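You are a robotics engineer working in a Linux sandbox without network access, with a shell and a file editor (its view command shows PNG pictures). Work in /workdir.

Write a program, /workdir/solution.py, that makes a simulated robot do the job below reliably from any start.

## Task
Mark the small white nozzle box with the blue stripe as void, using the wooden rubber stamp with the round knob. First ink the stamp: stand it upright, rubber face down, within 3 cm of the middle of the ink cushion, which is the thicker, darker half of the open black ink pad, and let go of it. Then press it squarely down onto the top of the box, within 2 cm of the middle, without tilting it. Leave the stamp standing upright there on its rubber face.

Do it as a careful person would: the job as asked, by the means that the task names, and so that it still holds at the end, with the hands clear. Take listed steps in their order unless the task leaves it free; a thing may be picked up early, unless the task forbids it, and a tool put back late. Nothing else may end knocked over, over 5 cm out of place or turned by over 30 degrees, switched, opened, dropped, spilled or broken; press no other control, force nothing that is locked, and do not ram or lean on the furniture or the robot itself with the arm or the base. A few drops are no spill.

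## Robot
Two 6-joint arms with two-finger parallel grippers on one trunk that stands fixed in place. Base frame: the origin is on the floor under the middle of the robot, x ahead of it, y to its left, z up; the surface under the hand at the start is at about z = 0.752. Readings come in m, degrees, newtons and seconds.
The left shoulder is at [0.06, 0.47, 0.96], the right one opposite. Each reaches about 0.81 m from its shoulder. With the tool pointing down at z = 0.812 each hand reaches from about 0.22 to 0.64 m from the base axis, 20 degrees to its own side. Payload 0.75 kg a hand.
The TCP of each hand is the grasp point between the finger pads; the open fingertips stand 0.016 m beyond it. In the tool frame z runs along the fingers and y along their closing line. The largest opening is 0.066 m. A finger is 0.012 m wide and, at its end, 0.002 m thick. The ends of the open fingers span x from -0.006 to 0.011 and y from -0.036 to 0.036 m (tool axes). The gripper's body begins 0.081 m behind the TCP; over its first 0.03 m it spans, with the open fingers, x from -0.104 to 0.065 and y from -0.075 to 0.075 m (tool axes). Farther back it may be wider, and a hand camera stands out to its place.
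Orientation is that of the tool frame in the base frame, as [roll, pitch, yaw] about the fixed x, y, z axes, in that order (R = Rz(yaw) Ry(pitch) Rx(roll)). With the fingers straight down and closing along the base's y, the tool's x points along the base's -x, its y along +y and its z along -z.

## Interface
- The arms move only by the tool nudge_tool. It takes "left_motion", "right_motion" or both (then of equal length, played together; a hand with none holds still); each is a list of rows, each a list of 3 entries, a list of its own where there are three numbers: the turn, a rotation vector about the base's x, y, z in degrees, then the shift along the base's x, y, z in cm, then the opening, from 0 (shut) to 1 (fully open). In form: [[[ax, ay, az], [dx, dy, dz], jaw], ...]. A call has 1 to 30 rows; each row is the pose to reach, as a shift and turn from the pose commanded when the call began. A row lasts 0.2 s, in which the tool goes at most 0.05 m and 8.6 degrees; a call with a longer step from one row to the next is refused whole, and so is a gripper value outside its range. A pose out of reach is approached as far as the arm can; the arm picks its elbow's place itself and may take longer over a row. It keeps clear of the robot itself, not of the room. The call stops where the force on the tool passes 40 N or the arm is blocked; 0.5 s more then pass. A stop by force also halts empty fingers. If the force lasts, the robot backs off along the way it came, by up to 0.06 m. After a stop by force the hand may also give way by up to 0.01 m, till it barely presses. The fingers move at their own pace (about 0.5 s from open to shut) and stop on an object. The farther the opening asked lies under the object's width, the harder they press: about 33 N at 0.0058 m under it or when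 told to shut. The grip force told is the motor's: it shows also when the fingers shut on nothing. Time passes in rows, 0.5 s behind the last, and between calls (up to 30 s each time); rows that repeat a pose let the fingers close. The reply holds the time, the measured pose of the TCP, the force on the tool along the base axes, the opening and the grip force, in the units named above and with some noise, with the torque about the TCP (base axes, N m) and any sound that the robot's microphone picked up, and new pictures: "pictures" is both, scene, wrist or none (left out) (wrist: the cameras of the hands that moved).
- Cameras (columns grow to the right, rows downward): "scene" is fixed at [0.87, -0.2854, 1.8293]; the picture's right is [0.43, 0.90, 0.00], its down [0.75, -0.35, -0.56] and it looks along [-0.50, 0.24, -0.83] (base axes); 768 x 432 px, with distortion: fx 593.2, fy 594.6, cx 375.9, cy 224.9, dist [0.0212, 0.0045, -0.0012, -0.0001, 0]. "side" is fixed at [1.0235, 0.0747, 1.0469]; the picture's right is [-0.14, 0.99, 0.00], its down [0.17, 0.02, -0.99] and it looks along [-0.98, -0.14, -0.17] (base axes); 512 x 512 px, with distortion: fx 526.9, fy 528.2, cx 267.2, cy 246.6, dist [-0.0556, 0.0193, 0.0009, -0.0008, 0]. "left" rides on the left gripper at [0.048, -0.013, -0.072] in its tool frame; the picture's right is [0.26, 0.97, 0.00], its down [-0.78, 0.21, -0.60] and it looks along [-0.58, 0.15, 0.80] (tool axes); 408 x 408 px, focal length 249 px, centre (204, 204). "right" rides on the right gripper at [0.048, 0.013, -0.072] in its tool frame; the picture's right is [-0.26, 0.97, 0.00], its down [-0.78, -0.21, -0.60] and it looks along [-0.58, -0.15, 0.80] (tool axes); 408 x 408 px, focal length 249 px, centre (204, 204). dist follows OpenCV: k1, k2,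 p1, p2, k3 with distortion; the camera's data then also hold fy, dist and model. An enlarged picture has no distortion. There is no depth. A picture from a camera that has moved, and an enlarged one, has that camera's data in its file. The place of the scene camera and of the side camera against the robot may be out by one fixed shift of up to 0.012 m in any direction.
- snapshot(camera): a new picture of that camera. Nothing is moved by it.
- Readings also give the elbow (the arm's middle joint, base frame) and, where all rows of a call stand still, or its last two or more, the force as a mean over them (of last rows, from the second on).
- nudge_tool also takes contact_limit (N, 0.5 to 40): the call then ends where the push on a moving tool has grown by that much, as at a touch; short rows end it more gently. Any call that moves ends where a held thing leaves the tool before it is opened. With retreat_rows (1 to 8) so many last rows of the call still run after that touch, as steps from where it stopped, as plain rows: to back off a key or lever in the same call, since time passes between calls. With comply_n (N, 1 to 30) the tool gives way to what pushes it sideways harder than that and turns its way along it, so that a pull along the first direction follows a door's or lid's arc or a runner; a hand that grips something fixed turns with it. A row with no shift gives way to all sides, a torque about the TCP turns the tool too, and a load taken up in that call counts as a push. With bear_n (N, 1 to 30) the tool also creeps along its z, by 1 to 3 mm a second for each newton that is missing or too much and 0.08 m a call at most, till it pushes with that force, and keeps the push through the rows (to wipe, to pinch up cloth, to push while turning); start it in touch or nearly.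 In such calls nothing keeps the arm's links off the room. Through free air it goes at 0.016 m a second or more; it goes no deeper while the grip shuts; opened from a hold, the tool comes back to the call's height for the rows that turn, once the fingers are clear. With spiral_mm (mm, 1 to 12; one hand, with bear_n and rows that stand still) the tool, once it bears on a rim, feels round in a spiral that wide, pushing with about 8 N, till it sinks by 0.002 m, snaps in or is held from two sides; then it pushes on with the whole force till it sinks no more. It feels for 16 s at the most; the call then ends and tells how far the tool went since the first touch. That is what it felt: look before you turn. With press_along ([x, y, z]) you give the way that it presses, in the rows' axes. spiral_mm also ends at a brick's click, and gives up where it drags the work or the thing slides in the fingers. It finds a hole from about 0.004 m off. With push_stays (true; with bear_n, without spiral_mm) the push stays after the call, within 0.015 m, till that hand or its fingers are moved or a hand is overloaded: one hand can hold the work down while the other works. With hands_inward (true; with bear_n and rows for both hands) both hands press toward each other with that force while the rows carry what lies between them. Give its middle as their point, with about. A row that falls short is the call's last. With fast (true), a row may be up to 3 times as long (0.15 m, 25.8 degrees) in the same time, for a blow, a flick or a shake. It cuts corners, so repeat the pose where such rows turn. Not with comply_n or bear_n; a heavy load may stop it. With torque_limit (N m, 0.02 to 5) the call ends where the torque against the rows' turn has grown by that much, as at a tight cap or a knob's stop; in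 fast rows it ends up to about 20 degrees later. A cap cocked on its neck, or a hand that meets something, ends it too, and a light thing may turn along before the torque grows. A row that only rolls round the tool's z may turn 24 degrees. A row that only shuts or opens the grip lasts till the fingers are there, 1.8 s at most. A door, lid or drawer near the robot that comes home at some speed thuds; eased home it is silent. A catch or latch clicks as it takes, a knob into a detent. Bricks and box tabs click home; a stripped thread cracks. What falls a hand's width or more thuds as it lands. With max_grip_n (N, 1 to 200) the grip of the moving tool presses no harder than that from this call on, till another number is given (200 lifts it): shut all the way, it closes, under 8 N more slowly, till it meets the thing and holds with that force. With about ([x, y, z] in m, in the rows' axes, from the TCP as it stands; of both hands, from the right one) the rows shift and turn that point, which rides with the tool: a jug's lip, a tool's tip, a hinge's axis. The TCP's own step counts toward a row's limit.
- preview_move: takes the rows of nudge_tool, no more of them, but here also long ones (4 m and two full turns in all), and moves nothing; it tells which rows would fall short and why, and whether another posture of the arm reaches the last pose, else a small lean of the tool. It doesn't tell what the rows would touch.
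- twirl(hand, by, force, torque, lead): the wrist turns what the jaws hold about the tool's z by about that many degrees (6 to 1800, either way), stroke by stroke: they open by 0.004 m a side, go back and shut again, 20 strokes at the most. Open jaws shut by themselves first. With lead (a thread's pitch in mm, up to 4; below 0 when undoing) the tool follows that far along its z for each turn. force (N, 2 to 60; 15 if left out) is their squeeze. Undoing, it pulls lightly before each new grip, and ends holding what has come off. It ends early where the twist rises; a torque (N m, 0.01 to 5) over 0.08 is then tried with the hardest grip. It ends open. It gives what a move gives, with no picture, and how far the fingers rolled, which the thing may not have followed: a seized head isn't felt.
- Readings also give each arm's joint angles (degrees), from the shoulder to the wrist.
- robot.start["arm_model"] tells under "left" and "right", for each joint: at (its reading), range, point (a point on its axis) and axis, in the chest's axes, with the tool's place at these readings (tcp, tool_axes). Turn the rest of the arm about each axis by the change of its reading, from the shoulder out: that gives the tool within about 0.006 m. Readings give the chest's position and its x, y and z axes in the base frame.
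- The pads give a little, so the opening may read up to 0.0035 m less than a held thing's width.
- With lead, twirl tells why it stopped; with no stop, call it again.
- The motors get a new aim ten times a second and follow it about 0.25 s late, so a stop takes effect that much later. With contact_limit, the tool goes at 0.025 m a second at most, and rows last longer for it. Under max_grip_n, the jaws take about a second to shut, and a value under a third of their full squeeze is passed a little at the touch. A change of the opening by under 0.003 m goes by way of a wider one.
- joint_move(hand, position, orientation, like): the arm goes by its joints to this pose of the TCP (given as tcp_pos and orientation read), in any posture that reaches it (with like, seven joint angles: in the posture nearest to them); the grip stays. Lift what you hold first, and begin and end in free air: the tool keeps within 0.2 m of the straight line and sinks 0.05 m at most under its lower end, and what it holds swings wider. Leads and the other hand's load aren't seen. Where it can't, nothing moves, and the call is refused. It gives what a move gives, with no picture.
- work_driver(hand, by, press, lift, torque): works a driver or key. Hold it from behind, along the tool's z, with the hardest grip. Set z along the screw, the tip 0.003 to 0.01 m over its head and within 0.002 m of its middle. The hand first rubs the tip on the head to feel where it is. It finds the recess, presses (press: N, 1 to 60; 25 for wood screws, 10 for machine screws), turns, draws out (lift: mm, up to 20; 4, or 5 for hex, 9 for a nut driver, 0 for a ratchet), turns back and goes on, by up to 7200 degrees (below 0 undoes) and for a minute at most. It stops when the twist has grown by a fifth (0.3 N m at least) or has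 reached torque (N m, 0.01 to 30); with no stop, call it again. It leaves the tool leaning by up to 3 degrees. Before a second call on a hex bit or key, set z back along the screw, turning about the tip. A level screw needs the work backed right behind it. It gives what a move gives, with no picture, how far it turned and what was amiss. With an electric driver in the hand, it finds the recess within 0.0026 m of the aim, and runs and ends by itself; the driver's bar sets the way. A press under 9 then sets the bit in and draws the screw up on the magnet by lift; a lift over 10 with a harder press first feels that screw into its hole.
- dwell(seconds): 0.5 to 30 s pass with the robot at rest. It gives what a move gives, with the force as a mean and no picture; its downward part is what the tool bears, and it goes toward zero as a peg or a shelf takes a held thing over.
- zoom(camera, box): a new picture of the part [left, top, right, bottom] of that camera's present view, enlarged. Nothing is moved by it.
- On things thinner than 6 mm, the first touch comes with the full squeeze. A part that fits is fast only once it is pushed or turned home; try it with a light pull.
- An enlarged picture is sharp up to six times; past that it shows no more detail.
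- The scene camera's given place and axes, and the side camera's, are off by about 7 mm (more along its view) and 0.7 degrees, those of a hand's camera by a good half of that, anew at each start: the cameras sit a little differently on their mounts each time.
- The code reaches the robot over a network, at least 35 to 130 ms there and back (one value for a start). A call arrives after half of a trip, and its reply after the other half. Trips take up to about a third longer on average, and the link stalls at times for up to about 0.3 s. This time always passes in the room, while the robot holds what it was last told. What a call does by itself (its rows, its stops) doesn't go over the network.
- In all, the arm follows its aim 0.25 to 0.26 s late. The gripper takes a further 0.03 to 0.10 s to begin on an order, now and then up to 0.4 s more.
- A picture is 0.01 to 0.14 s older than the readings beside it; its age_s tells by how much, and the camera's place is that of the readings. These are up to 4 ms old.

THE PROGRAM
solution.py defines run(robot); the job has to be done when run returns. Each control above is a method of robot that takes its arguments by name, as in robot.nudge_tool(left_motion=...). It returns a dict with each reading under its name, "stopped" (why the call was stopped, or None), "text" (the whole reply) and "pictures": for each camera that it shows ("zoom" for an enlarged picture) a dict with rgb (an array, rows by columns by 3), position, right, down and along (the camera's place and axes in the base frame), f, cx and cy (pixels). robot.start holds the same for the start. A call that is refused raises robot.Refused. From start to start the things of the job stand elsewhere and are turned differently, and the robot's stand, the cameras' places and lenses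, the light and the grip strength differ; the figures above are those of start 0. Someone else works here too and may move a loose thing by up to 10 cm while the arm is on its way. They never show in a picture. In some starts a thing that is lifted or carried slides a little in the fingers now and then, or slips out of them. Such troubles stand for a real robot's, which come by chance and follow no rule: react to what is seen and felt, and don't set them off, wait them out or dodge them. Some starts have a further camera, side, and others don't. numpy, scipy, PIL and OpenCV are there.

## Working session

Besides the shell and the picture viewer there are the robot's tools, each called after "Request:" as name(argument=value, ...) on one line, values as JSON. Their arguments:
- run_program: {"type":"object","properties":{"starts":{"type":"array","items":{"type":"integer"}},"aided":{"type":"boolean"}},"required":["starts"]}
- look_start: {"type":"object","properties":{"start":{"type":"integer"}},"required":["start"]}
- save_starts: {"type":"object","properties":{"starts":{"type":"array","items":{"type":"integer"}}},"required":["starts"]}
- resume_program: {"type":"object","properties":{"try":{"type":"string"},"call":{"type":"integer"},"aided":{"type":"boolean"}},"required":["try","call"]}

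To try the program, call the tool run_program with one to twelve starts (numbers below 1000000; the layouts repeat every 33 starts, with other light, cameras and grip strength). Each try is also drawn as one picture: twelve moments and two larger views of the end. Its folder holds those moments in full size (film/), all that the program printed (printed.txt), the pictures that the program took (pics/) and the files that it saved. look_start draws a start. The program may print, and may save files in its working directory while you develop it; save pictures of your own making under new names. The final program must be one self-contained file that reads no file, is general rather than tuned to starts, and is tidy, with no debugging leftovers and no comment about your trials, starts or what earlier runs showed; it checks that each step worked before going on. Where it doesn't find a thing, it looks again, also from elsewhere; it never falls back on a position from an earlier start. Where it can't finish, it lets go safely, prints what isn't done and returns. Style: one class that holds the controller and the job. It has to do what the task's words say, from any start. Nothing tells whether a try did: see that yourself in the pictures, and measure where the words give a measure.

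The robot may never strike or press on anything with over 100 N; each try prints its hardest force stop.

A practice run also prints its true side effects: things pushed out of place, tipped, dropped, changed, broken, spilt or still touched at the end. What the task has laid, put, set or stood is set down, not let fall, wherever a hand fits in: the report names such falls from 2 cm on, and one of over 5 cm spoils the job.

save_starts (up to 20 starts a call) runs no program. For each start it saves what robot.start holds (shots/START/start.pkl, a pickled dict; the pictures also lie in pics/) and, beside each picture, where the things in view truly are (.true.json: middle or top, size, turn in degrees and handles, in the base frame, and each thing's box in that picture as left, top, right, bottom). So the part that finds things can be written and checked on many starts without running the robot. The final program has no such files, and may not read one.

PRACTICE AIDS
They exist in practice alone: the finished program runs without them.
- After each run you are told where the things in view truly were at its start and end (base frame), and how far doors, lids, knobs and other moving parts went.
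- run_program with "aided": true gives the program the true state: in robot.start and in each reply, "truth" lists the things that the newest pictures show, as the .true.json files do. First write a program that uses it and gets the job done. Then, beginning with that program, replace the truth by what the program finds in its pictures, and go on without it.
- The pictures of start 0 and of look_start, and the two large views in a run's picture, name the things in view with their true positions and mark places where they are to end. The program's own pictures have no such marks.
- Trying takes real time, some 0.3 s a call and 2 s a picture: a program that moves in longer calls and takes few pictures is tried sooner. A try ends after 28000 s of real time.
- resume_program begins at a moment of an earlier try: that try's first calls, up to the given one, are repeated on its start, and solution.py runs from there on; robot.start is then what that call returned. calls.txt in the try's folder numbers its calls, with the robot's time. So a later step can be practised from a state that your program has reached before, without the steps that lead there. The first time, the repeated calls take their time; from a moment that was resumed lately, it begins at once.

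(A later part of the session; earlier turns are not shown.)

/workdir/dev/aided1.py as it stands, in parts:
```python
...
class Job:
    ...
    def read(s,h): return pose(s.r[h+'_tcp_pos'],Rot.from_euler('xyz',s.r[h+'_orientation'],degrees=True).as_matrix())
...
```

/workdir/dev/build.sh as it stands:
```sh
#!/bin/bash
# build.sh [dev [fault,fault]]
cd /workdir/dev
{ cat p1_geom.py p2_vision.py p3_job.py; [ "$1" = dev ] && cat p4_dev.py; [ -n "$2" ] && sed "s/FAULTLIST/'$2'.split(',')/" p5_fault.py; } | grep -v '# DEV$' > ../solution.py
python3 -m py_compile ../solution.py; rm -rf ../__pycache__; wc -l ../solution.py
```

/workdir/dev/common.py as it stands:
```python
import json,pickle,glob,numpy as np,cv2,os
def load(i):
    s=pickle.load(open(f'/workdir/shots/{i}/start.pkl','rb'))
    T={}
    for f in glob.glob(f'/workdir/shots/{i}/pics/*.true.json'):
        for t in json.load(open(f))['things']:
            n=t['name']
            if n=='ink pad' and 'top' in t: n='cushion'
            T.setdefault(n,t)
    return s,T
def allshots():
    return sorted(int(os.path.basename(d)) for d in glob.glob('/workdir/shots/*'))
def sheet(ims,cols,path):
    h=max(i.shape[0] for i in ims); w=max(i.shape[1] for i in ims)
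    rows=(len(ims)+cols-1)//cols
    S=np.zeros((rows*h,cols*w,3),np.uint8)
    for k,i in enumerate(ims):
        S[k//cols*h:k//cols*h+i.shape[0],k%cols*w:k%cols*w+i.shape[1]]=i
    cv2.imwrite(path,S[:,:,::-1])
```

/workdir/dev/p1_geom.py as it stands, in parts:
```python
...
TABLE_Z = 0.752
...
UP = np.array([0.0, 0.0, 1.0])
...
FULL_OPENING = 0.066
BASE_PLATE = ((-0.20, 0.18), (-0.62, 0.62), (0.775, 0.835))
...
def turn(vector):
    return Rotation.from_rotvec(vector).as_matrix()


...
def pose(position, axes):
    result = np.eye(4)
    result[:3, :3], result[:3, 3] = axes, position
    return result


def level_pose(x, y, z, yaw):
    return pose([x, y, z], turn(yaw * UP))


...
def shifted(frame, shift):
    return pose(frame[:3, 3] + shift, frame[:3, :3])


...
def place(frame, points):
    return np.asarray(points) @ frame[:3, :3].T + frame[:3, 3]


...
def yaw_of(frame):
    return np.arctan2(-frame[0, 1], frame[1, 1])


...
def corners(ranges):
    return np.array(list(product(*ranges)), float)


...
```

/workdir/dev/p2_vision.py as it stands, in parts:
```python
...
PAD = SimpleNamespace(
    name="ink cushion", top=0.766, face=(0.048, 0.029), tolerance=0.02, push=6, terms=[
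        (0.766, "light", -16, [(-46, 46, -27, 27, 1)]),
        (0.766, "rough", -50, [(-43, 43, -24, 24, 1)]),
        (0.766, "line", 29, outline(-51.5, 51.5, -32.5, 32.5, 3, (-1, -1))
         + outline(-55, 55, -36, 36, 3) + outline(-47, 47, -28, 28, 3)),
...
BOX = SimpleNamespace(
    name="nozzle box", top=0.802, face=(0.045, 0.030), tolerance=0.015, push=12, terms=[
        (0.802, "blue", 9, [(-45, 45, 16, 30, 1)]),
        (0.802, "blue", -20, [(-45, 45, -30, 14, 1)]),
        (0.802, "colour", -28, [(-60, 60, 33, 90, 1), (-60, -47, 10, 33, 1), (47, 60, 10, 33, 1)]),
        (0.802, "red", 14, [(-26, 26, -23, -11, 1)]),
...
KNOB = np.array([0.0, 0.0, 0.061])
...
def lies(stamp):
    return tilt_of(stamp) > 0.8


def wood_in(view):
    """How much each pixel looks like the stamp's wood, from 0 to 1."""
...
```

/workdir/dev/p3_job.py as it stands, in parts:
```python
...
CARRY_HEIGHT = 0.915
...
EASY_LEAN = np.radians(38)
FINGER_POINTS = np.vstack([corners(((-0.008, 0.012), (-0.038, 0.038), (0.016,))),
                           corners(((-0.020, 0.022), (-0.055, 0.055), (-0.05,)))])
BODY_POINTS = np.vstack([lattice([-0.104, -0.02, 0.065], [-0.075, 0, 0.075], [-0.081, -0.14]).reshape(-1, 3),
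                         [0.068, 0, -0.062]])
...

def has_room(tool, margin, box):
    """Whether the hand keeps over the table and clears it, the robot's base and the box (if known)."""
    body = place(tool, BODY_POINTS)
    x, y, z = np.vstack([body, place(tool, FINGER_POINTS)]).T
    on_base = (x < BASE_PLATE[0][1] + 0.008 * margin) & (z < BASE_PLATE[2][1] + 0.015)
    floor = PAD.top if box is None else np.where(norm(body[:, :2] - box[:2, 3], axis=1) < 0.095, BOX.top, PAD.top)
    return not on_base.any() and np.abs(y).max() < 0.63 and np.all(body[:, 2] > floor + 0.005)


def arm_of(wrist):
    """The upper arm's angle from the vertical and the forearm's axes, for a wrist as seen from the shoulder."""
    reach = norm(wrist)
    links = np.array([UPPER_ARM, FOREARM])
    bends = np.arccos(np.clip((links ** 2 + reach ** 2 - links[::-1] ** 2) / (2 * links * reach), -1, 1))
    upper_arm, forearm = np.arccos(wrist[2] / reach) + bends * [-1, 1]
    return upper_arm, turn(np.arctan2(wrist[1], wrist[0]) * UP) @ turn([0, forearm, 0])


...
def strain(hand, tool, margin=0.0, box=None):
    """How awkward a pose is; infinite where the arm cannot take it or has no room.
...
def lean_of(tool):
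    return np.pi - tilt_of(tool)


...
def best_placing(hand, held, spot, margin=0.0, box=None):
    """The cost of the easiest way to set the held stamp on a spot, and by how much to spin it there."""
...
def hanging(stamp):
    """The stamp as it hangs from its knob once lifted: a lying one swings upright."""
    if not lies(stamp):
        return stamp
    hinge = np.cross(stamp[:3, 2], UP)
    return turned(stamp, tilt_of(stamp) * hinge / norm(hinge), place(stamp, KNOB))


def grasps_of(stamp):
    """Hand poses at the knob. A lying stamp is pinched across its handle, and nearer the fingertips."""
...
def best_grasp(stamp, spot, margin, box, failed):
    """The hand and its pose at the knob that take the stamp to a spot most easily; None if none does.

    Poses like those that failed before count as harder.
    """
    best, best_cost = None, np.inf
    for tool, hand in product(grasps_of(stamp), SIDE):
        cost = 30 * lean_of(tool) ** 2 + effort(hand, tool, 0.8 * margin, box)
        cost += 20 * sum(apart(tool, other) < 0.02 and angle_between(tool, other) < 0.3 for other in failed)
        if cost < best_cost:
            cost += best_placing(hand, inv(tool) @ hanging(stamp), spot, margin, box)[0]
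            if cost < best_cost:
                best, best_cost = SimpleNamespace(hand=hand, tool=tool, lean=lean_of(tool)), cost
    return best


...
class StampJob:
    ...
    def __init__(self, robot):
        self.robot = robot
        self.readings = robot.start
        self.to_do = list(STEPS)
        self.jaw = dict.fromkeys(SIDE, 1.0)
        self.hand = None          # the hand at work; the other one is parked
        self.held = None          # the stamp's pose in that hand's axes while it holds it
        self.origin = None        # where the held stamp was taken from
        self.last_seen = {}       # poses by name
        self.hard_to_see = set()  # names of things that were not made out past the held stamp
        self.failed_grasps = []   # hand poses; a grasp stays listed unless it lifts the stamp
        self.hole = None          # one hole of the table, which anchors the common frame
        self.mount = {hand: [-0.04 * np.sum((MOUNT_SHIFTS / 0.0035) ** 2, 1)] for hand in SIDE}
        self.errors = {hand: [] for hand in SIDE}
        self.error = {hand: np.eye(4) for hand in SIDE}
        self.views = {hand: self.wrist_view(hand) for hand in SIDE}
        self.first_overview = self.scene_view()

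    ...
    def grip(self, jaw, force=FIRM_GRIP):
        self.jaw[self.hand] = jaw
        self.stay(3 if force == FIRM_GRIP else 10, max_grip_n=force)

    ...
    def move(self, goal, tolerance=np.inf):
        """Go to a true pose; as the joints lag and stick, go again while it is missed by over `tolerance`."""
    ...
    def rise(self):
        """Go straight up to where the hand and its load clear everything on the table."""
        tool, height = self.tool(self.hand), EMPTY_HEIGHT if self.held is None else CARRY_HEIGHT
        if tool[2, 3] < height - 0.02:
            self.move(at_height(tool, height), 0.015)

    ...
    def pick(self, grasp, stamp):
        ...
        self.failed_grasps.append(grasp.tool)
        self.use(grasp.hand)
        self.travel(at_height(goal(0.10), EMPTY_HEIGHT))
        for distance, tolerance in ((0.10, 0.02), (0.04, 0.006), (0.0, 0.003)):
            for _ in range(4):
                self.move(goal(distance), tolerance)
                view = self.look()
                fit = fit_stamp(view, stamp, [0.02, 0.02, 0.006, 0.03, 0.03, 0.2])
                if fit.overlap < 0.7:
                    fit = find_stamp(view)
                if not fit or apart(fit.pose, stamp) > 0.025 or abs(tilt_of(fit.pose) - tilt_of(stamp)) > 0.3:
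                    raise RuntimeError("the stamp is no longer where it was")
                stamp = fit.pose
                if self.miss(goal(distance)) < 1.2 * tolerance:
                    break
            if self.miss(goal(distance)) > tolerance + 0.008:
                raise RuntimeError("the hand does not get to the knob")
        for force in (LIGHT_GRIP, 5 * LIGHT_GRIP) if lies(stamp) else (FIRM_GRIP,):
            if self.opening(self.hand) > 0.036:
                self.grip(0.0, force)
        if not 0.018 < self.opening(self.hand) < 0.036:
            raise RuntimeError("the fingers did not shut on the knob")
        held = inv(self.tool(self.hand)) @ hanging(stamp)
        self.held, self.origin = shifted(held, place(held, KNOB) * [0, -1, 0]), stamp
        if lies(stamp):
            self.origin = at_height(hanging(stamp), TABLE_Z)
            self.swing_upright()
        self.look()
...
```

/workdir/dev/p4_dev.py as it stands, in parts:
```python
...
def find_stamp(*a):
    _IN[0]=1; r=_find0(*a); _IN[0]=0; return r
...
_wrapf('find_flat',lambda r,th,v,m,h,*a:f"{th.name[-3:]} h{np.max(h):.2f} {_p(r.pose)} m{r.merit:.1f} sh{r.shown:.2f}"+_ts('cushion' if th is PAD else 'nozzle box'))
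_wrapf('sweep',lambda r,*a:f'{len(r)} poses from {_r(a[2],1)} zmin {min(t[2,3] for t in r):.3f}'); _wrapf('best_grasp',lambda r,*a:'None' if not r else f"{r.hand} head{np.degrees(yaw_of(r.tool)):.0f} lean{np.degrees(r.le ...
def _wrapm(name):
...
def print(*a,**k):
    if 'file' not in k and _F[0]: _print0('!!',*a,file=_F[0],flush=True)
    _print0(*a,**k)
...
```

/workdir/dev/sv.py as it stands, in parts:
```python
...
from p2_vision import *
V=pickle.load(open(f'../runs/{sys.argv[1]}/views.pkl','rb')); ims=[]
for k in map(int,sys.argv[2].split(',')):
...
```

View /workdir/runs/030_start379/film.png

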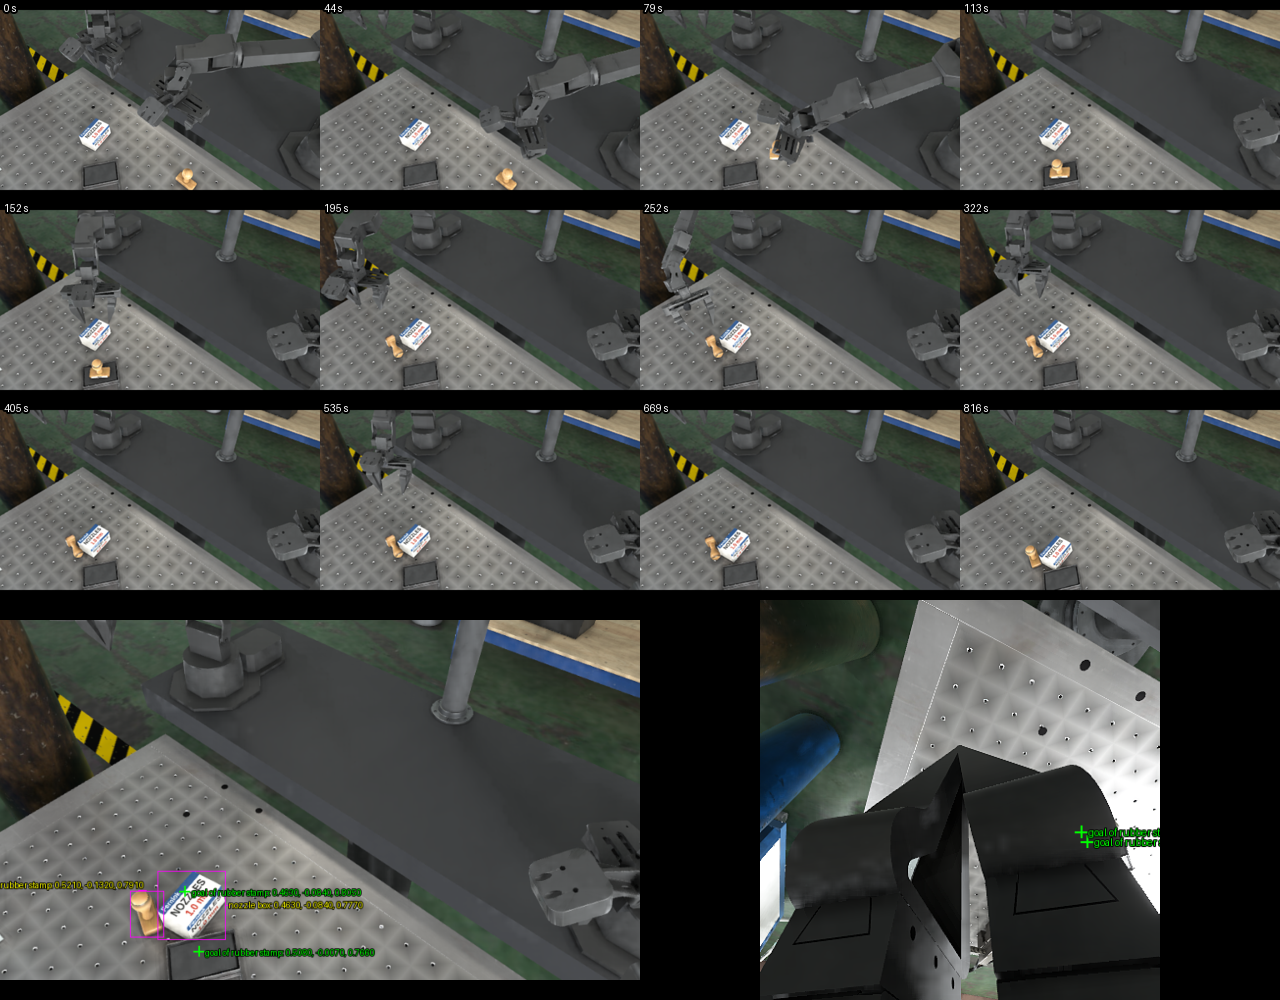

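```bash
cd /workdir/dev; grep -B1 "ov0.51\|ov0.55 sh0.99\|ov0.42" ../runs/030_start379/trace.txt | grep view | head -4; cat > t_wood.py <<'E'
from common import *
import sys
from p2_vision import *
V=pickle.load(open(f'../runs/{sys.argv[1]}/views.pkl','rb')); ims=[]
for k in map(int,sys.argv[2].split(',')):
    v=V[k]; ims+=[v.rgb.copy(), np.uint8(255*wood_in(v))[...,None].repeat(3,2)]
sheet(ims,4,'s1.png')
E
ks=$(grep -B1 "fit_stamp.*\(ov0.51\|ov0.42\)" ../runs/030_start379/trace.txt | grep -o "view[0-9]*" | head -2 | sed 's/view//' | paste -sd,); OMP_NUM_THREADS=1 python3 t_wood.py 030_start379 $ks
```

```text
    view25 r grid 38 err [-2,3,-9] [-3,-1,3]
    view31 r grid 38 err [-2,3,-9] [-4,-1,3]
    view32 r grid 20 err [-3,5,-8] [-3,-1,3]
    view51 r grid 34 err [-3,3,-7] [-4,-1,3]
```

View /workdir/dev/s1.png

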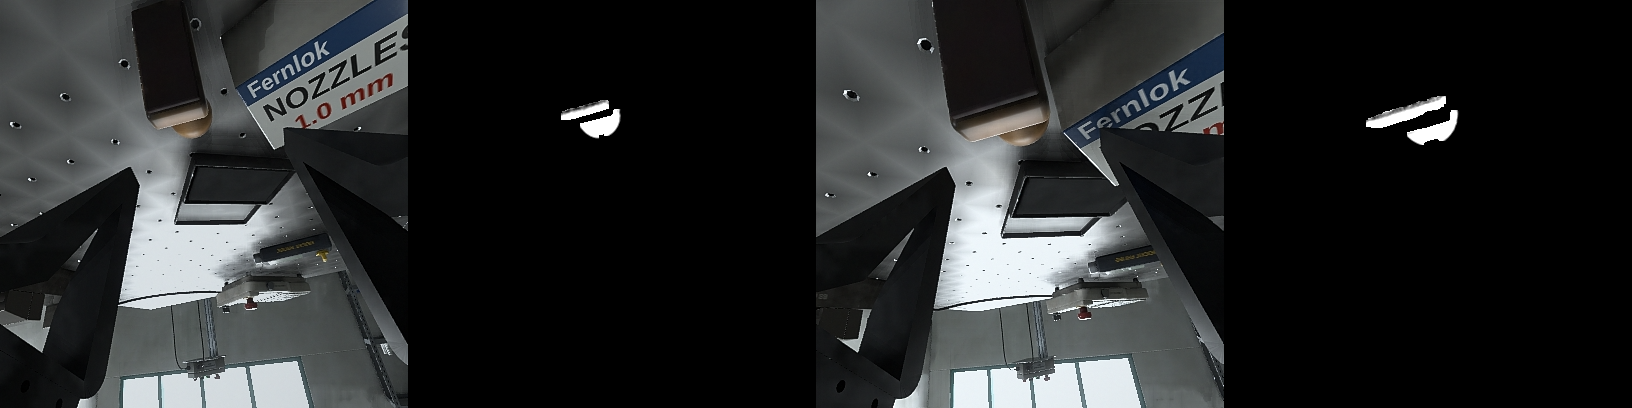

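```bash
cd /workdir/dev; cp p3_job.py p3_v5.py; python3 - <<'E'
s=open('p3_job.py').read()
old=s[s.index("FINGER_POINTS = "):s.index("BODY_POINTS = ")]
s=s.replace(old,'''NARROW_OPENING = 0.044
# Points on the outside of the fingers, y counted from the pads.
FINGER_POINTS = np.vstack([corners(((-0.008 - 0.18 * back, 0.012 + 0.15 * back), (-1, 1), (0.016 - back,)))
                           * [1, 0.004 + 0.3 * back, 1] for back in (0.0, 0.015, 0.03, 0.045, 0.066)])
''')
old=s[s.index("def has_room"):s.index("def arm_of")]
s=s.replace(old,'''def has_room(tool, margin, box, opening=NARROW_OPENING):
    """Whether the hand keeps over the table and clears it, the robot's base and the box (if known)."""
    body = place(tool, BODY_POINTS)
    fingers = place(tool, FINGER_POINTS + np.sign(FINGER_POINTS) * [0, opening / 2, 0])
    x, y, z = np.vstack([body, fingers]).T
    hits = [(x < BASE_PLATE[0][1] + 0.008 * margin) & (z < BASE_PLATE[2][1] + 0.015),
            np.abs(y) > 0.63, body[:, 2] < PAD.top + 0.005]
    if box is not None:
        over_box = np.all(np.abs(place(inv(box), fingers)[:, :2]) < np.add(BOX.face, 0.004 * (margin - 0.5)), axis=1)
        hits += [over_box & (fingers[:, 2] < BOX.top + 0.005),
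                 (norm(body[:, :2] - box[:2, 3], axis=1) < 0.095) & (body[:, 2] < BOX.top + 0.005)]
    return not np.concatenate(hits).any()


''')
s=s.replace('''    Poses like those that failed before count as harder.
''','''    Poses like those that failed before count as harder, as do those too tight for wide open fingers.
''')
s=s.replace('''        if cost < best_cost:
            cost += best_placing(hand, inv(tool) @ hanging(stamp), spot, margin, box)[0]
            if cost < best_cost:
                best, best_cost = SimpleNamespace(hand=hand, tool=tool, lean=lean_of(tool)), cost
''','''        if cost < best_cost:
            tight = not has_room(tool, 1.0, box, FULL_OPENING + 0.01)
            cost += 10 * tight + best_placing(hand, inv(tool) @ hanging(stamp), spot, margin, box)[0]
            if cost < best_cost:
                best, best_cost = SimpleNamespace(hand=hand, tool=tool, lean=lean_of(tool), tight=tight), cost
''')
s=s.replace('''                if fit.overlap < 0.7:
                    fit = find_stamp(view)
''','''                if fit.overlap < (0.4 if lies(stamp) else 0.7):
                    fit = find_stamp(view)
''')
s=s.replace('''                raise RuntimeError("the hand does not get to the knob")
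''','''                raise RuntimeError("the hand does not get to the knob")
            if grasp.tight and self.jaw[self.hand] == 1:
                self.grip(NARROW_OPENING / FULL_OPENING)
''')
s=s.replace('''        self.held = None
        if self.jaw[self.hand] < 1:
            self.grip(1.0)
        tool = self.tool(self.hand)
        if tool[2, 3] < CARRY_HEIGHT - 0.02:
            self.move(shifted(tool, -0.07 * tool[:3, 2]), 0.02)
        self.rise()
''','''        self.held, tool = None, self.tool(self.hand)
        roomy = has_room(tool, 0.0, self.last_seen.get(BOX.name), FULL_OPENING)
        if self.jaw[self.hand] < 1:
            self.grip(1.0 if roomy else NARROW_OPENING / FULL_OPENING)
        if tool[2, 3] < CARRY_HEIGHT - 0.02:
            self.move(shifted(tool, -0.07 * tool[:3, 2]), 0.02)
        self.jaw[self.hand] = 1.0
        self.rise()
''')
open('p3_job.py','w').write(s)
s=open('p4_dev.py').read()
s=s.replace("lean{np.degrees(r.lean):.0f} to","lean{np.degrees(r.lean):.0f} tight{int(r.tight)} to")
open('p4_dev.py','w').write(s)
E
cat > t_tight.py <<'E'
import p3_job as N, p3_v5 as O, json, glob, time
from p3_job import *
box=level_pose(.416,-.146,BOX.top,np.radians(-169)); pad=level_pose(.499,-.023,PAD.top,np.radians(-37))
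st=pose([.491,-.195,.787],turn(np.radians(78)*UP)@turn([0,1.89,0]))
for m in(1,.3):
    g=best_grasp(st,pad,m,box,[]); print(m,g and (g.hand,np.degrees(yaw_of(g.tool)).round(),np.degrees(g.lean).round(),g.tight))
for k in range(20):
    T={('cushion' if 'top' in t and t['name']=='ink pad' else t['name']):t for f in glob.glob(f'../shots/{k}/**/*.true.json',recursive=True) for t in (lambda j:j if isinstance(j,list) else j.get('things',[]))(json.load(open(f)))}
    try: s=level_pose(*T['rubber stamp']['centre'][:2],TABLE_Z,np.pi/2); p=level_pose(*T['cushion']['top'],np.radians(T['cushion']['yaw'])); b=level_pose(*T['nozzle box']['centre'][:2],BOX.top,np.radians(T['nozzle box']['yaw']))
    except KeyError as e: print(k,'missing',e); continue
    out=[]
    for a,c in((s,p),(p,b)):
        r=[M.best_grasp(a,c,1,b,[]) for M in(O,N)]; d=[g and (g.hand[0],int(np.degrees(yaw_of(g.tool)).round()),int(np.degrees(g.lean).round())) for g in r]
        out.append('same'+('T' if r[1] and r[1].tight else '') if d[0]==d[1] else str(d)+str(r[1] and r[1].tight))
    print(k,out,end='; ')
E
OMP_NUM_THREADS=1 python3 t_tight.py
```

```text
1 None
0.3 None
0 ['same', 'same']; 1 ['same', 'same']; 2 ['same', 'same']; 3 ['same', 'same']; 4 ['same', 'same']; 5 ['same', 'same']; 6 ['same', 'same']; 7 ['same', 'same']; 8 ['same', 'same']; 9 ['same', 'same']; 10 ['same', 'same']; 11 ['same', 'same']; 12 ['same', 'same']; 13 ['same', "[('r', 30, 0), ('r', 50, 0)]False"]; 14 ['same', 'same']; 15 ['same', 'same']; 16 ['same', 'same']; 17 ['same', 'same']; 18 ['same', 'same']; 19 ['same', 'same']; 
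```

```bash
cd /workdir/dev; cat > t_tight2.py <<'E'
from p3_job import *
box=level_pose(.416,-.146,BOX.top,np.radians(-169)); pad=level_pose(.499,-.023,PAD.top,np.radians(-37))
st=pose([.491,-.195,.787],turn(np.radians(78)*UP)@turn([0,1.89,0])); print(place(st,KNOB))
for t in list(grasps_of(st))[::3]:
    f=place(t,FINGER_POINTS+np.sign(FINGER_POINTS)*[0,NARROW_OPENING/2,0]); l=np.abs(place(inv(box),f)[:,:2])-BOX.face; m=f[:,2]<BOX.top+.005
    print(int(np.degrees(yaw_of(t))),int(np.degrees(lean_of(t))),round(strain('right',t,.3),1),has_room(t,.3,box),np.round(1000*l[m].max(1).min()),end=' | ')
print(); print(best_grasp(st,level_pose(.33,0,TABLE_Z,0),1,box,[]), best_grasp(st,level_pose(.33,0,TABLE_Z,0),.3,box,[]))
E
OMP_NUM_THREADS=1 python3 t_tight2.py
```

```text
[ 0.50304196 -0.13834704  0.76785756]
78 39 inf False 10.0 | -102 34 8.3 False -2.0 | 78 24 inf True 6.0 | -102 19 7.8 False -7.0 | 78 9 27.0 True 2.0 | -102 4 9.4 False -4.0 | 78 4 4.5 False -1.0 | -102 9 29.4 True -0.0 | 78 20 3.5 False -4.0 | -102 25 inf True 7.0 | 78 35 8.2 False -7.0 | -102 40 inf True 9.0 | 
None namespace(hand='right', tool=array([[-2.07911691e-01, -9.78147601e-01,  2.54618387e-17,
         5.03977561e-01],
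       [-9.78147601e-01,  2.07911691e-01,  1.19788533e-16,
        -1.33945374e-01],
       [-1.22464680e-16,  0.00000000e+00, -1.00000000e+00,
         7.73857556e-01],
       [ 0.00000000e+00,  0.00000000e+00,  0.00000000e+00,
         1.00000000e+00]]), lean=np.float64(0.0), tight=True)
```

```bash
cd /workdir/dev; ./build.sh dev drop,topple
```

```text
1310 ../solution.py
```

Request:
run_program(starts=[379,402,407], aided=true)

```text
start 379: the program ran to its end; ended at 451 s after 143 calls; force stops 0; side effects: none; picture: runs/031_start379/film.png
truly, at the start (base frame, m): rubber stamp middle [0.339, 0.198, 0.791], turned -90.0 degrees; ink pad top [0.499, -0.023, 0.766], turned -37.0 degrees; nozzle box middle [0.416, -0.146, 0.777], turned -169.0 degrees; probe switch middle [0.418, 0.27, 0.789], turned to -0.0 degrees (shut 0.0, open 60.0); laser height probe middle [0.473, 0.27, 0.767], turned 0.0 degrees; ink pad middle [0.521, 0.006, 0.76], turned -37.0 degrees; pendant enabling button middle [0.555, 0.445, 0.796], slid to -0.0 (shut 0.0, open 0.003)
truly, at the end (base frame, m): rubber stamp middle [0.415, -0.144, 0.841], turned 0.0 degrees; ink pad top [0.5, -0.023, 0.766], turned -37.0 degrees; nozzle box middle [0.416, -0.146, 0.777], turned -169.0 degrees; probe switch middle [0.418, 0.27, 0.789], turned to -0.0 degrees (shut 0.0, open 60.0); laser height probe middle [0.473, 0.27, 0.767], turned 0.0 degrees; pendant enabling button middle [0.555, 0.445, 0.796], slid to -0.0 (shut 0.0, open 0.003); teach pendant middle [0.556, 0.589, 0.785], turned -142.0 degrees
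truly, parts that move: probe switch turns from 0 (shut) to 60 (open) degrees: -0 at the start, -0 to -0 on the way, -0 at the end; pendant enabling button slides from 0 (shut) to 3 (open) mm: -0 at the start, -0 to -0 on the way, -0 at the end; pendant stop button slides from 0 (shut) to 6 (open) mm: 0 at the start, 0 to 0 on the way, 0 at the end; RUN key slides from 0 (shut) to 2 (open) mm: -0 at the start, -0 to -0 on the way, -0 at the end; HOLD key slides from 0 (shut) to 2 (open) mm: -0 at the start, -0 to -0 on the way, -0 at the end; GAS key slides from 0 (shut) to 2 (open) mm: -0 at the start, -0 to -0 on the way, -0 at the end; SPEED key slides from 0 (shut) to 2 (open) mm: -0 at the start, -0 to -0 on the way, -0 at the end; REC key slides from 0 (shut) to 2 (open) mm: -0 at the start, -0 to -0 on the way, -0 at the end
FAULT drop 1
Setback: the stamp left the fingers
Setback: the right hand was stopped in row 28 (right hand): the held thing left the tool; the commanded pose is now the measured one
Setback: the stamp left the fingers
calls 143 views 51 cpu 175

start 402: the program ran to its end; ended at 366 s after 127 calls; force stops 0; side effects: none; picture: runs/031_start402/film.png
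truly, at the start (base frame, m): rubber stamp middle [0.515, -0.063, 0.791], turned -90.0 degrees; ink pad top [0.305, -0.098, 0.766], turned 178.0 degrees; nozzle box middle [0.402, -0.353, 0.777], turned -14.0 degrees; CLEAR key middle [0.486, 0.501, 0.812], slid to -0.0 (shut 0.0, open 0.002); HOME key middle [0.509, 0.519, 0.812], slid to -0.0 (shut 0.0, open 0.002); Z plus key middle [0.531, 0.537, 0.812], slid to -0.0 (shut 0.0, open 0.002); GAS key middle [0.503, 0.479, 0.812], slid to -0.0 (shut 0.0, open 0.002); DEL key middle [0.526, 0.497, 0.812], slid to -0.0 (shut 0.0, open 0.002); Z minus key middle [0.554, 0.555, 0.812], slid to -0.0 (shut 0.0, open 0.002); Y plus key middle [0.549, 0.515, 0.812], slid to -0.0 (shut 0.0, open 0.002); HOLD key middle [0.521, 0.456, 0.812], slid to -0.0 (shut 0.0, open 0.002); Y minus key middle [0.572, 0.532, 0.812], slid to -0.0 (shut 0.0, open 0.002); REC key middle [0.544, 0.474, 0.812], slid to -0.0 (shut 0.0, open 0.002); X plus key middle [0.567, 0.492, 0.812], slid to -0.0 (shut 0.0, open 0.002); X minus key middle [0.589, 0.51, 0.812], slid to -0.0 (shut 0.0, open 0.002); RUN key middle [0.538, 0.434, 0.812], slid to -0.0 (shut 0.0, open 0.002)
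truly, at the end (base frame, m): rubber stamp middle [0.399, -0.352, 0.841], turned -16.0 degrees; ink pad top [0.305, -0.097, 0.766], turned 178.0 degrees; nozzle box middle [0.402, -0.353, 0.777], turned -14.0 degrees; CLEAR key middle [0.486, 0.501, 0.812], slid to -0.0 (shut 0.0, open 0.002); GAS key middle [0.503, 0.479, 0.812], slid to -0.0 (shut 0.0, open 0.002); HOLD key middle [0.521, 0.456, 0.812], slid to -0.0 (shut 0.0, open 0.002); HOME key middle [0.509, 0.519, 0.812], slid to -0.0 (shut 0.0, open 0.002); DEL key middle [0.526, 0.497, 0.812], slid to -0.0 (shut 0.0, open 0.002); RUN key middle [0.538, 0.434, 0.812], slid to -0.0 (shut 0.0, open 0.002); REC key middle [0.544, 0.474, 0.812], slid to -0.0 (shut 0.0, open 0.002); Z plus key middle [0.531, 0.537, 0.812], slid to -0.0 (shut 0.0, open 0.002); SPEED key middle [0.561, 0.452, 0.812], slid to -0.0 (shut 0.0, open 0.002); Y plus key middle [0.549, 0.515, 0.812], slid to -0.0 (shut 0.0, open 0.002); X plus key middle [0.567, 0.492, 0.812], slid to -0.0 (shut 0.0, open 0.002); pendant enabling button middle [0.555, 0.345, 0.796], slid to -0.0 (shut 0.0, open 0.003); Z minus key middle [0.554, 0.555, 0.812], slid to -0.0 (shut 0.0, open 0.002)
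truly, parts that move: CLEAR key slides from 0 (shut) to 2 (open) mm: -0 at the start, -0 to -0 on the way, -0 at the end; HOME key slides from 0 (shut) to 2 (open) mm: -0 at the start, -0 to -0 on the way, -0 at the end; Z plus key slides from 0 (shut) to 2 (open) mm: -0 at the start, -0 to -0 on the way, -0 at the end; GAS key slides from 0 (shut) to 2 (open) mm: -0 at the start, -0 to -0 on the way, -0 at the end; DEL key slides from 0 (shut) to 2 (open) mm: -0 at the start, -0 to -0 on the way, -0 at the end; Z minus key slides from 0 (shut) to 2 (open) mm: -0 at the start, -0 to -0 on the way, -0 at the end; Y plus key slides from 0 (shut) to 2 (open) mm: -0 at the start, -0 to -0 on the way, -0 at the end; HOLD key slides from 0 (shut) to 2 (open) mm: -0 at the start, -0 to -0 on the way, -0 at the end
FAULT drop 1
Setback: the stamp left the fingers
calls 127 views 45 cpu 131

start 407: the program ran to its end; ended at 337 s after 123 calls; force stops 0; side effects: none; picture: runs/031_start407/film.png
truly, at the start (base frame, m): rubber stamp middle [0.435, 0.083, 0.791], turned -90.0 degrees; ink pad top [0.353, -0.001, 0.766], turned 112.0 degrees; nozzle box middle [0.358, -0.207, 0.777], turned 114.0 degrees; probe switch middle [0.443, 0.27, 0.789], turned to -0.0 degrees (shut 0.0, open 60.0); ink pad middle [0.319, -0.014, 0.76], turned 112.0 degrees; laser height probe middle [0.499, 0.27, 0.767], turned 0.0 degrees
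truly, at the end (base frame, m): rubber stamp middle [0.359, -0.206, 0.841], turned 110.0 degrees; ink pad top [0.353, -0.001, 0.766], turned 112.0 degrees; nozzle box middle [0.358, -0.207, 0.777], turned 114.0 degrees; probe switch middle [0.443, 0.27, 0.789], turned to -0.0 degrees (shut 0.0, open 60.0); laser height probe middle [0.499, 0.27, 0.767], turned 0.0 degrees
truly, parts that move: probe switch turns from 0 (shut) to 60 (open) degrees: -0 at the start, -0 to -0 on the way, -0 at the end; pendant enabling button slides from 0 (shut) to 3 (open) mm: -0 at the start, -0 to -0 on the way, -0 at the end; GAS key slides from 0 (shut) to 2 (open) mm: -0 at the start, -0 to -0 on the way, -0 at the end; HOLD key slides from 0 (shut) to 2 (open) mm: -0 at the start, -0 to -0 on the way, -0 at the end; CLEAR key slides from 0 (shut) to 2 (open) mm: -0 at the start, -0 to -0 on the way, -0 at the end; RUN key slides from 0 (shut) to 2 (open) mm: -0 at the start, -0 to -0 on the way, -0 at the end; DEL key slides from 0 (shut) to 2 (open) mm: -0 at the start, -0 to -0 on the way, -0 at the end; REC key slides from 0 (shut) to 2 (open) mm: -0 at the start, -0 to -0 on the way, -0 at the end
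FAULT drop 0
Setback: the stamp left the fingers
Setback: the left hand was stopped in row 27 (left hand): the held thing left the tool; the commanded pose is now the measured one
Setback: the stamp left the fingers
calls 123 views 42 cpu 111
```

```bash
cd /workdir; for r in 379 402 407; do echo == $r; sed -n '/left the fingers/,$p' runs/031_start$r/trace.txt | grep -E "tight|SWING|max_grip_n': (2|10)\}|^!!" | cut -c1-140 | head -12; done; echo; echo "all light-pinch lifts:"; grep -h -B3 -A1 "SWING_UPRIGHT" runs/0[123]*/trace.txt | grep -E "fit_stamp|n30" | sed -E 's/.*fit_stamp (\S+) y\S+ (t\S+).*/\2/; s/.*(w[0-9.]+ g[0-9]+).*/\1/' | paste - - | sort | uniq -c | paste -sd'|' | cut -c1-900
```

```text
== 379
!! Setback: the stamp left the fingers
    best_grasp right head-71 lean25 tight0 to [501,-26,766] y-35 t0.0 (0.4s)
  #72 t215.9 r n10 d[0,0,0] -> [426,-397,774] F[-6,-2,5] w30.8 g2 J[-30,46,115]   {'max_grip_n': 2}
SWING_UPRIGHT
  #73 t222.0 r n30 d[0,0,105] -> [420,-402,852] F[1,1,3] w15.2 g0 J[-25,59,107] stopped in row 28 (right hand): the held thing left the tool
!! Setback: the right hand was stopped in row 28 (right hand): the held thing left the tool; the commanded pose is now the measured one
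!! Setback: the stamp left the fingers
    best_grasp right head99 lean25 tight0 to [501,-26,766] y-35 t0.0 (0.2s)
  #88 t266.0 r n10 d[0,0,0] -> [420,-325,780] F[-4,0,5] w30.6 g2 J[44,43,-122]   {'max_grip_n': 2}
SWING_UPRIGHT
  #89 t272.5 r n30 d[0,0,105] -> [412,-326,869] F[-2,0,-11] w30.7 g2 J[35,56,-108]   {'max_grip_n': 2}
    best_grasp right head40 lean25 tight0 to [417,-149,802] y-170 t0.0 (1.0s)
== 402
!! Setback: the stamp left the fingers
    best_grasp right head-13 lean15 tight0 to [306,-101,766] y180 t0.0 (0.4s)
  #72 t215.0 r n10 d[0,0,0] -> [572,-210,776] F[-2,-2,4] w30.8 g3 J[-12,53,48]   {'max_grip_n': 2}
SWING_UPRIGHT
  #73 t221.6 r n30 d[0,0,105] -> [570,-211,853] F[0,0,-9] w30.7 g3 J[-11,66,45]   {'max_grip_n': 2}
    best_grasp right head60 lean0 tight0 to [402,-356,802] y-15 t0.0 (0.8s)
!! calls 127 views 45 cpu 131
== 407
!! Setback: the stamp left the fingers
    best_grasp left head7 lean20 tight0 to [351,-5,766] y110 t0.0 (0.2s)
  #46 t140.9 l n10 d[0,0,0] -> [512,88,775] F[2,-3,3] w29.0 g2 J[-22,50,63]   {'max_grip_n': 2}
SWING_UPRIGHT
  #47 t146.9 l n30 d[0,0,105] -> [511,90,839] F[7,-6,3] w18.1 g0 J[-20,60,58] stopped in row 27 (left hand): the held thing left the tool; t
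!! Setback: the left hand was stopped in row 27 (left hand): the held thing left the tool; the commanded pose is now the measured one
!! Setback: the stamp left the fingers
    best_grasp left head-30 lean18 tight0 to [351,-5,766] y110 t0.0 (1.2s)
    best_grasp right head50 lean10 tight0 to [354,-212,802] y115 t0.0 (1.5s)
!! calls 123 views 42 cpu 111

all light-pinch lifts:
      1 t104.5	w30.8 g2|      1 t107.4	w18.1 g0|      1 t109.0	w18.9 g0|      1 t87.7	w31.2 g2|      1 t88.1	w29.8 g4|      1 t89.7	w15.2 g0|      1 t89.8	  #120 t299.0 r n30 d[0,0,105] -> [278,-204,858] F[-1,-2,-10] w28.0   |      1 t89.8	  #90 t239.1 r n30 d[0,0,105] -> [424,-107,849] F[-3,-3,-11] w28.1   |      1 t89.9	w30.7 g3|      1 t89.9	w30.7 g4|      1 t90.0	w28.6 g1|      1 t90.2	w28.0 g2|      1 t90.4	w30.7 g2|      1 t90.6	w30.9 g2|      1 t95.8	w30.2 g0|      1 t98.8	  #87 t283.3 l n30 d[0,0,105] -> [369,-24,837] F[6,-9,4] w16.8 stopped in row 27 (left hand): the held thing left the tool; the commanded pose is now the measured one  
```

```bash
cd /workdir/dev; ./build.sh dev topple; cat >> ../solution.py <<'E'
_room0=has_room
def has_room(tool,margin,box,opening=NARROW_OPENING):
    return opening==NARROW_OPENING and _room0(tool,margin,box,opening)
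E
```

```text
1310 ../solution.py
```

Request:
run_program(starts=[398,405], aided=true)

```text
start 398: the program ran to its end; ended at 844 s after 306 calls; force stops 9, the hardest at 40 N; side effects: stamp tipped; stamp was dropped, not set down; stamp was not pressed home; picture: runs/032_start398/film.png
truly, at the start (base frame, m): rubber stamp middle [0.342, -0.037, 0.791], turned -90.0 degrees; ink pad top [0.484, -0.118, 0.766], turned -110.0 degrees; nozzle box middle [0.295, -0.247, 0.777], turned 94.0 degrees; ink pad middle [0.518, -0.13, 0.76], turned -110.0 degrees; probe switch middle [0.44, 0.181, 0.789], turned to -0.0 degrees (shut 0.0, open 60.0); laser height probe middle [0.496, 0.181, 0.767], turned 0.0 degrees; clear spatter guard middle [0.667, -0.4, 0.787], turned -90.0 degrees
truly, at the end (base frame, m): rubber stamp middle [0.493, -0.019, 0.768], turned -102.0 degrees; ink pad top [0.519, -0.094, 0.766], turned -94.0 degrees; nozzle box middle [0.295, -0.247, 0.777], turned 94.0 degrees; GAS key middle [0.453, 0.529, 0.812], slid to -0.0 (shut 0.0, open 0.002); CLEAR key middle [0.436, 0.551, 0.812], slid to -0.0 (shut 0.0, open 0.002); HOLD key middle [0.471, 0.506, 0.812], slid to -0.0 (shut 0.0, open 0.002); RUN key middle [0.489, 0.484, 0.812], slid to -0.0 (shut 0.0, open 0.002); DEL key middle [0.476, 0.547, 0.812], slid to -0.0 (shut 0.0, open 0.002); HOME key middle [0.459, 0.569, 0.812], slid to -0.0 (shut 0.0, open 0.002); REC key middle [0.494, 0.524, 0.812], slid to -0.0 (shut 0.0, open 0.002); SPEED key middle [0.511, 0.502, 0.812], slid to -0.0 (shut 0.0, open 0.002); pendant enabling button middle [0.505, 0.395, 0.796], slid to -0.0 (shut 0.0, open 0.003); Y plus key middle [0.499, 0.564, 0.812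], slid to -0.0 (shut 0.0, open 0.002); Z plus key middle [0.482, 0.587, 0.812], slid to -0.0 (shut 0.0, open 0.002); pendant stop button middle [0.561, 0.371, 0.836], slid to 0.0 (shut 0.0, open 0.006); X plus key middle [0.517, 0.542, 0.812], slid to -0.0 (shut 0.0, open 0.002)
truly, parts that move: probe switch turns from 0 (shut) to 60 (open) degrees: -0 at the start, -0 to -0 on the way, -0 at the end; GAS key slides from 0 (shut) to 2 (open) mm: -0 at the start, -0 to -0 on the way, -0 at the end; CLEAR key slides from 0 (shut) to 2 (open) mm: -0 at the start, -0 to -0 on the way, -0 at the end; HOLD key slides from 0 (shut) to 2 (open) mm: -0 at the start, -0 to -0 on the way, -0 at the end; RUN key slides from 0 (shut) to 2 (open) mm: -0 at the start, -0 to -0 on the way, -0 at the end; DEL key slides from 0 (shut) to 2 (open) mm: -0 at the start, -0 to -0 on the way, -0 at the end; HOME key slides from 0 (shut) to 2 (open) mm: -0 at the start, -0 to -0 on the way, -0 at the end; REC key slides from 0 (shut) to 2 (open) mm: -0 at the start, -0 to -0 on the way, -0 at the end
FAULT topple 0
Setback: the stamp left the fingers
Setback: the left hand was stopped in row 2 (left hand): the force on the tool passed its limit at 40 N (the readings are from after the stop); the commanded pose is now the measured one
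Setback: the left hand was stopped in row 2 (left hand): the force on the tool passed its limit at 40 N (the readings are from after the stop); the commanded pose is now the measured one
Setback: the left hand was stopped in row 3 (left hand): the force on the tool passed its limit at 40 N (the readings are from after the stop); the commanded pose is now the measured one
Setback: the left hand was stopped in row 2 (left hand): the force on the tool passed its limit at 40 N (the readings are from after the stop); the commanded pose is now the measured one
Setback: the left hand was stopped in row 3 (left hand): the force on the tool passed its limit at 40 N (the readings are from after the stop); the commanded pose is now the measured one
Setback: the left hand was stopped in row 2 (left hand): the force on the tool passed its limit at 40 N (the readings are from after the stop); the commanded pose is now the measured one
Setback: the left hand was stopped in row 3 (left hand): the force on the tool passed its limit at 40 N (the readings are from after the stop); the commanded pose is now the measured one
Setback: the left hand was stopped in row 3 (left hand): the force on the tool passed its limit at 40 N (the readings are from after the stop); the commanded pose is now the measured one
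Setback: the left hand was stopped in row 2 (left hand): the force on the tool passed its limit at 40 N (the readings are from after the stop); the commanded pose is now the measured one
Not done: the stamp has not been pressed onto the ink cushion.
Not done: the stamp has not been pressed onto the nozzle box.
calls 306 views 75 cpu 166

start 405: the program ran to its end; ended at 308 s after 128 calls; force stops 0; side effects: none; picture: runs/032_start405/film.png
truly, at the start (base frame, m): rubber stamp middle [0.351, 0.085, 0.791], turned -90.0 degrees; ink pad top [0.447, -0.23, 0.766], turned -36.0 degrees; nozzle box middle [0.443, -0.408, 0.777], turned 155.0 degrees; probe switch middle [0.44, 0.148, 0.789], turned to -0.0 degrees (shut 0.0, open 60.0); laser height probe middle [0.495, 0.148, 0.767], turned 0.0 degrees; ink pad middle [0.468, -0.2, 0.76], turned -36.0 degrees; clear spatter guard middle [0.667, -0.35, 0.787], turned -90.0 degrees
truly, at the end (base frame, m): rubber stamp middle [0.446, -0.406, 0.841], turned -26.0 degrees; ink pad top [0.447, -0.229, 0.766], turned -36.0 degrees; nozzle box middle [0.443, -0.408, 0.777], turned 155.0 degrees; ink pad middle [0.468, -0.2, 0.76], turned -36.0 degrees; probe switch middle [0.44, 0.148, 0.789], turned to -0.0 degrees (shut 0.0, open 60.0); laser height probe middle [0.495, 0.148, 0.767], turned 0.0 degrees
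truly, parts that move: probe switch turns from 0 (shut) to 60 (open) degrees: -0 at the start, -0 to -0 on the way, -0 at the end; pendant mode switch turns from 0 (shut) to 60 (open) degrees: 0 at the start, 0 to 0 on the way, 0 at the end; HOLD key slides from 0 (shut) to 2 (open) mm: -0 at the start, -0 to -0 on the way, -0 at the end; RUN key slides from 0 (shut) to 2 (open) mm: -0 at the start, -0 to -0 on the way, -0 at the end; GAS key slides from 0 (shut) to 2 (open) mm: -0 at the start, -0 to -0 on the way, -0 at the end; pendant enabling button slides from 0 (shut) to 3 (open) mm: -0 at the start, -0 to -0 on the way, -0 at the end; CLEAR key slides from 0 (shut) to 2 (open) mm: -0 at the start, -0 to -0 on the way, -0 at the end; pendant stop button slides from 0 (shut) to 6 (open) mm: 0 at the start, 0 to 0 on the way, 0 at the end
FAULT topple 1
Setback: the stamp left the fingers
calls 128 views 45 cpu 67
```

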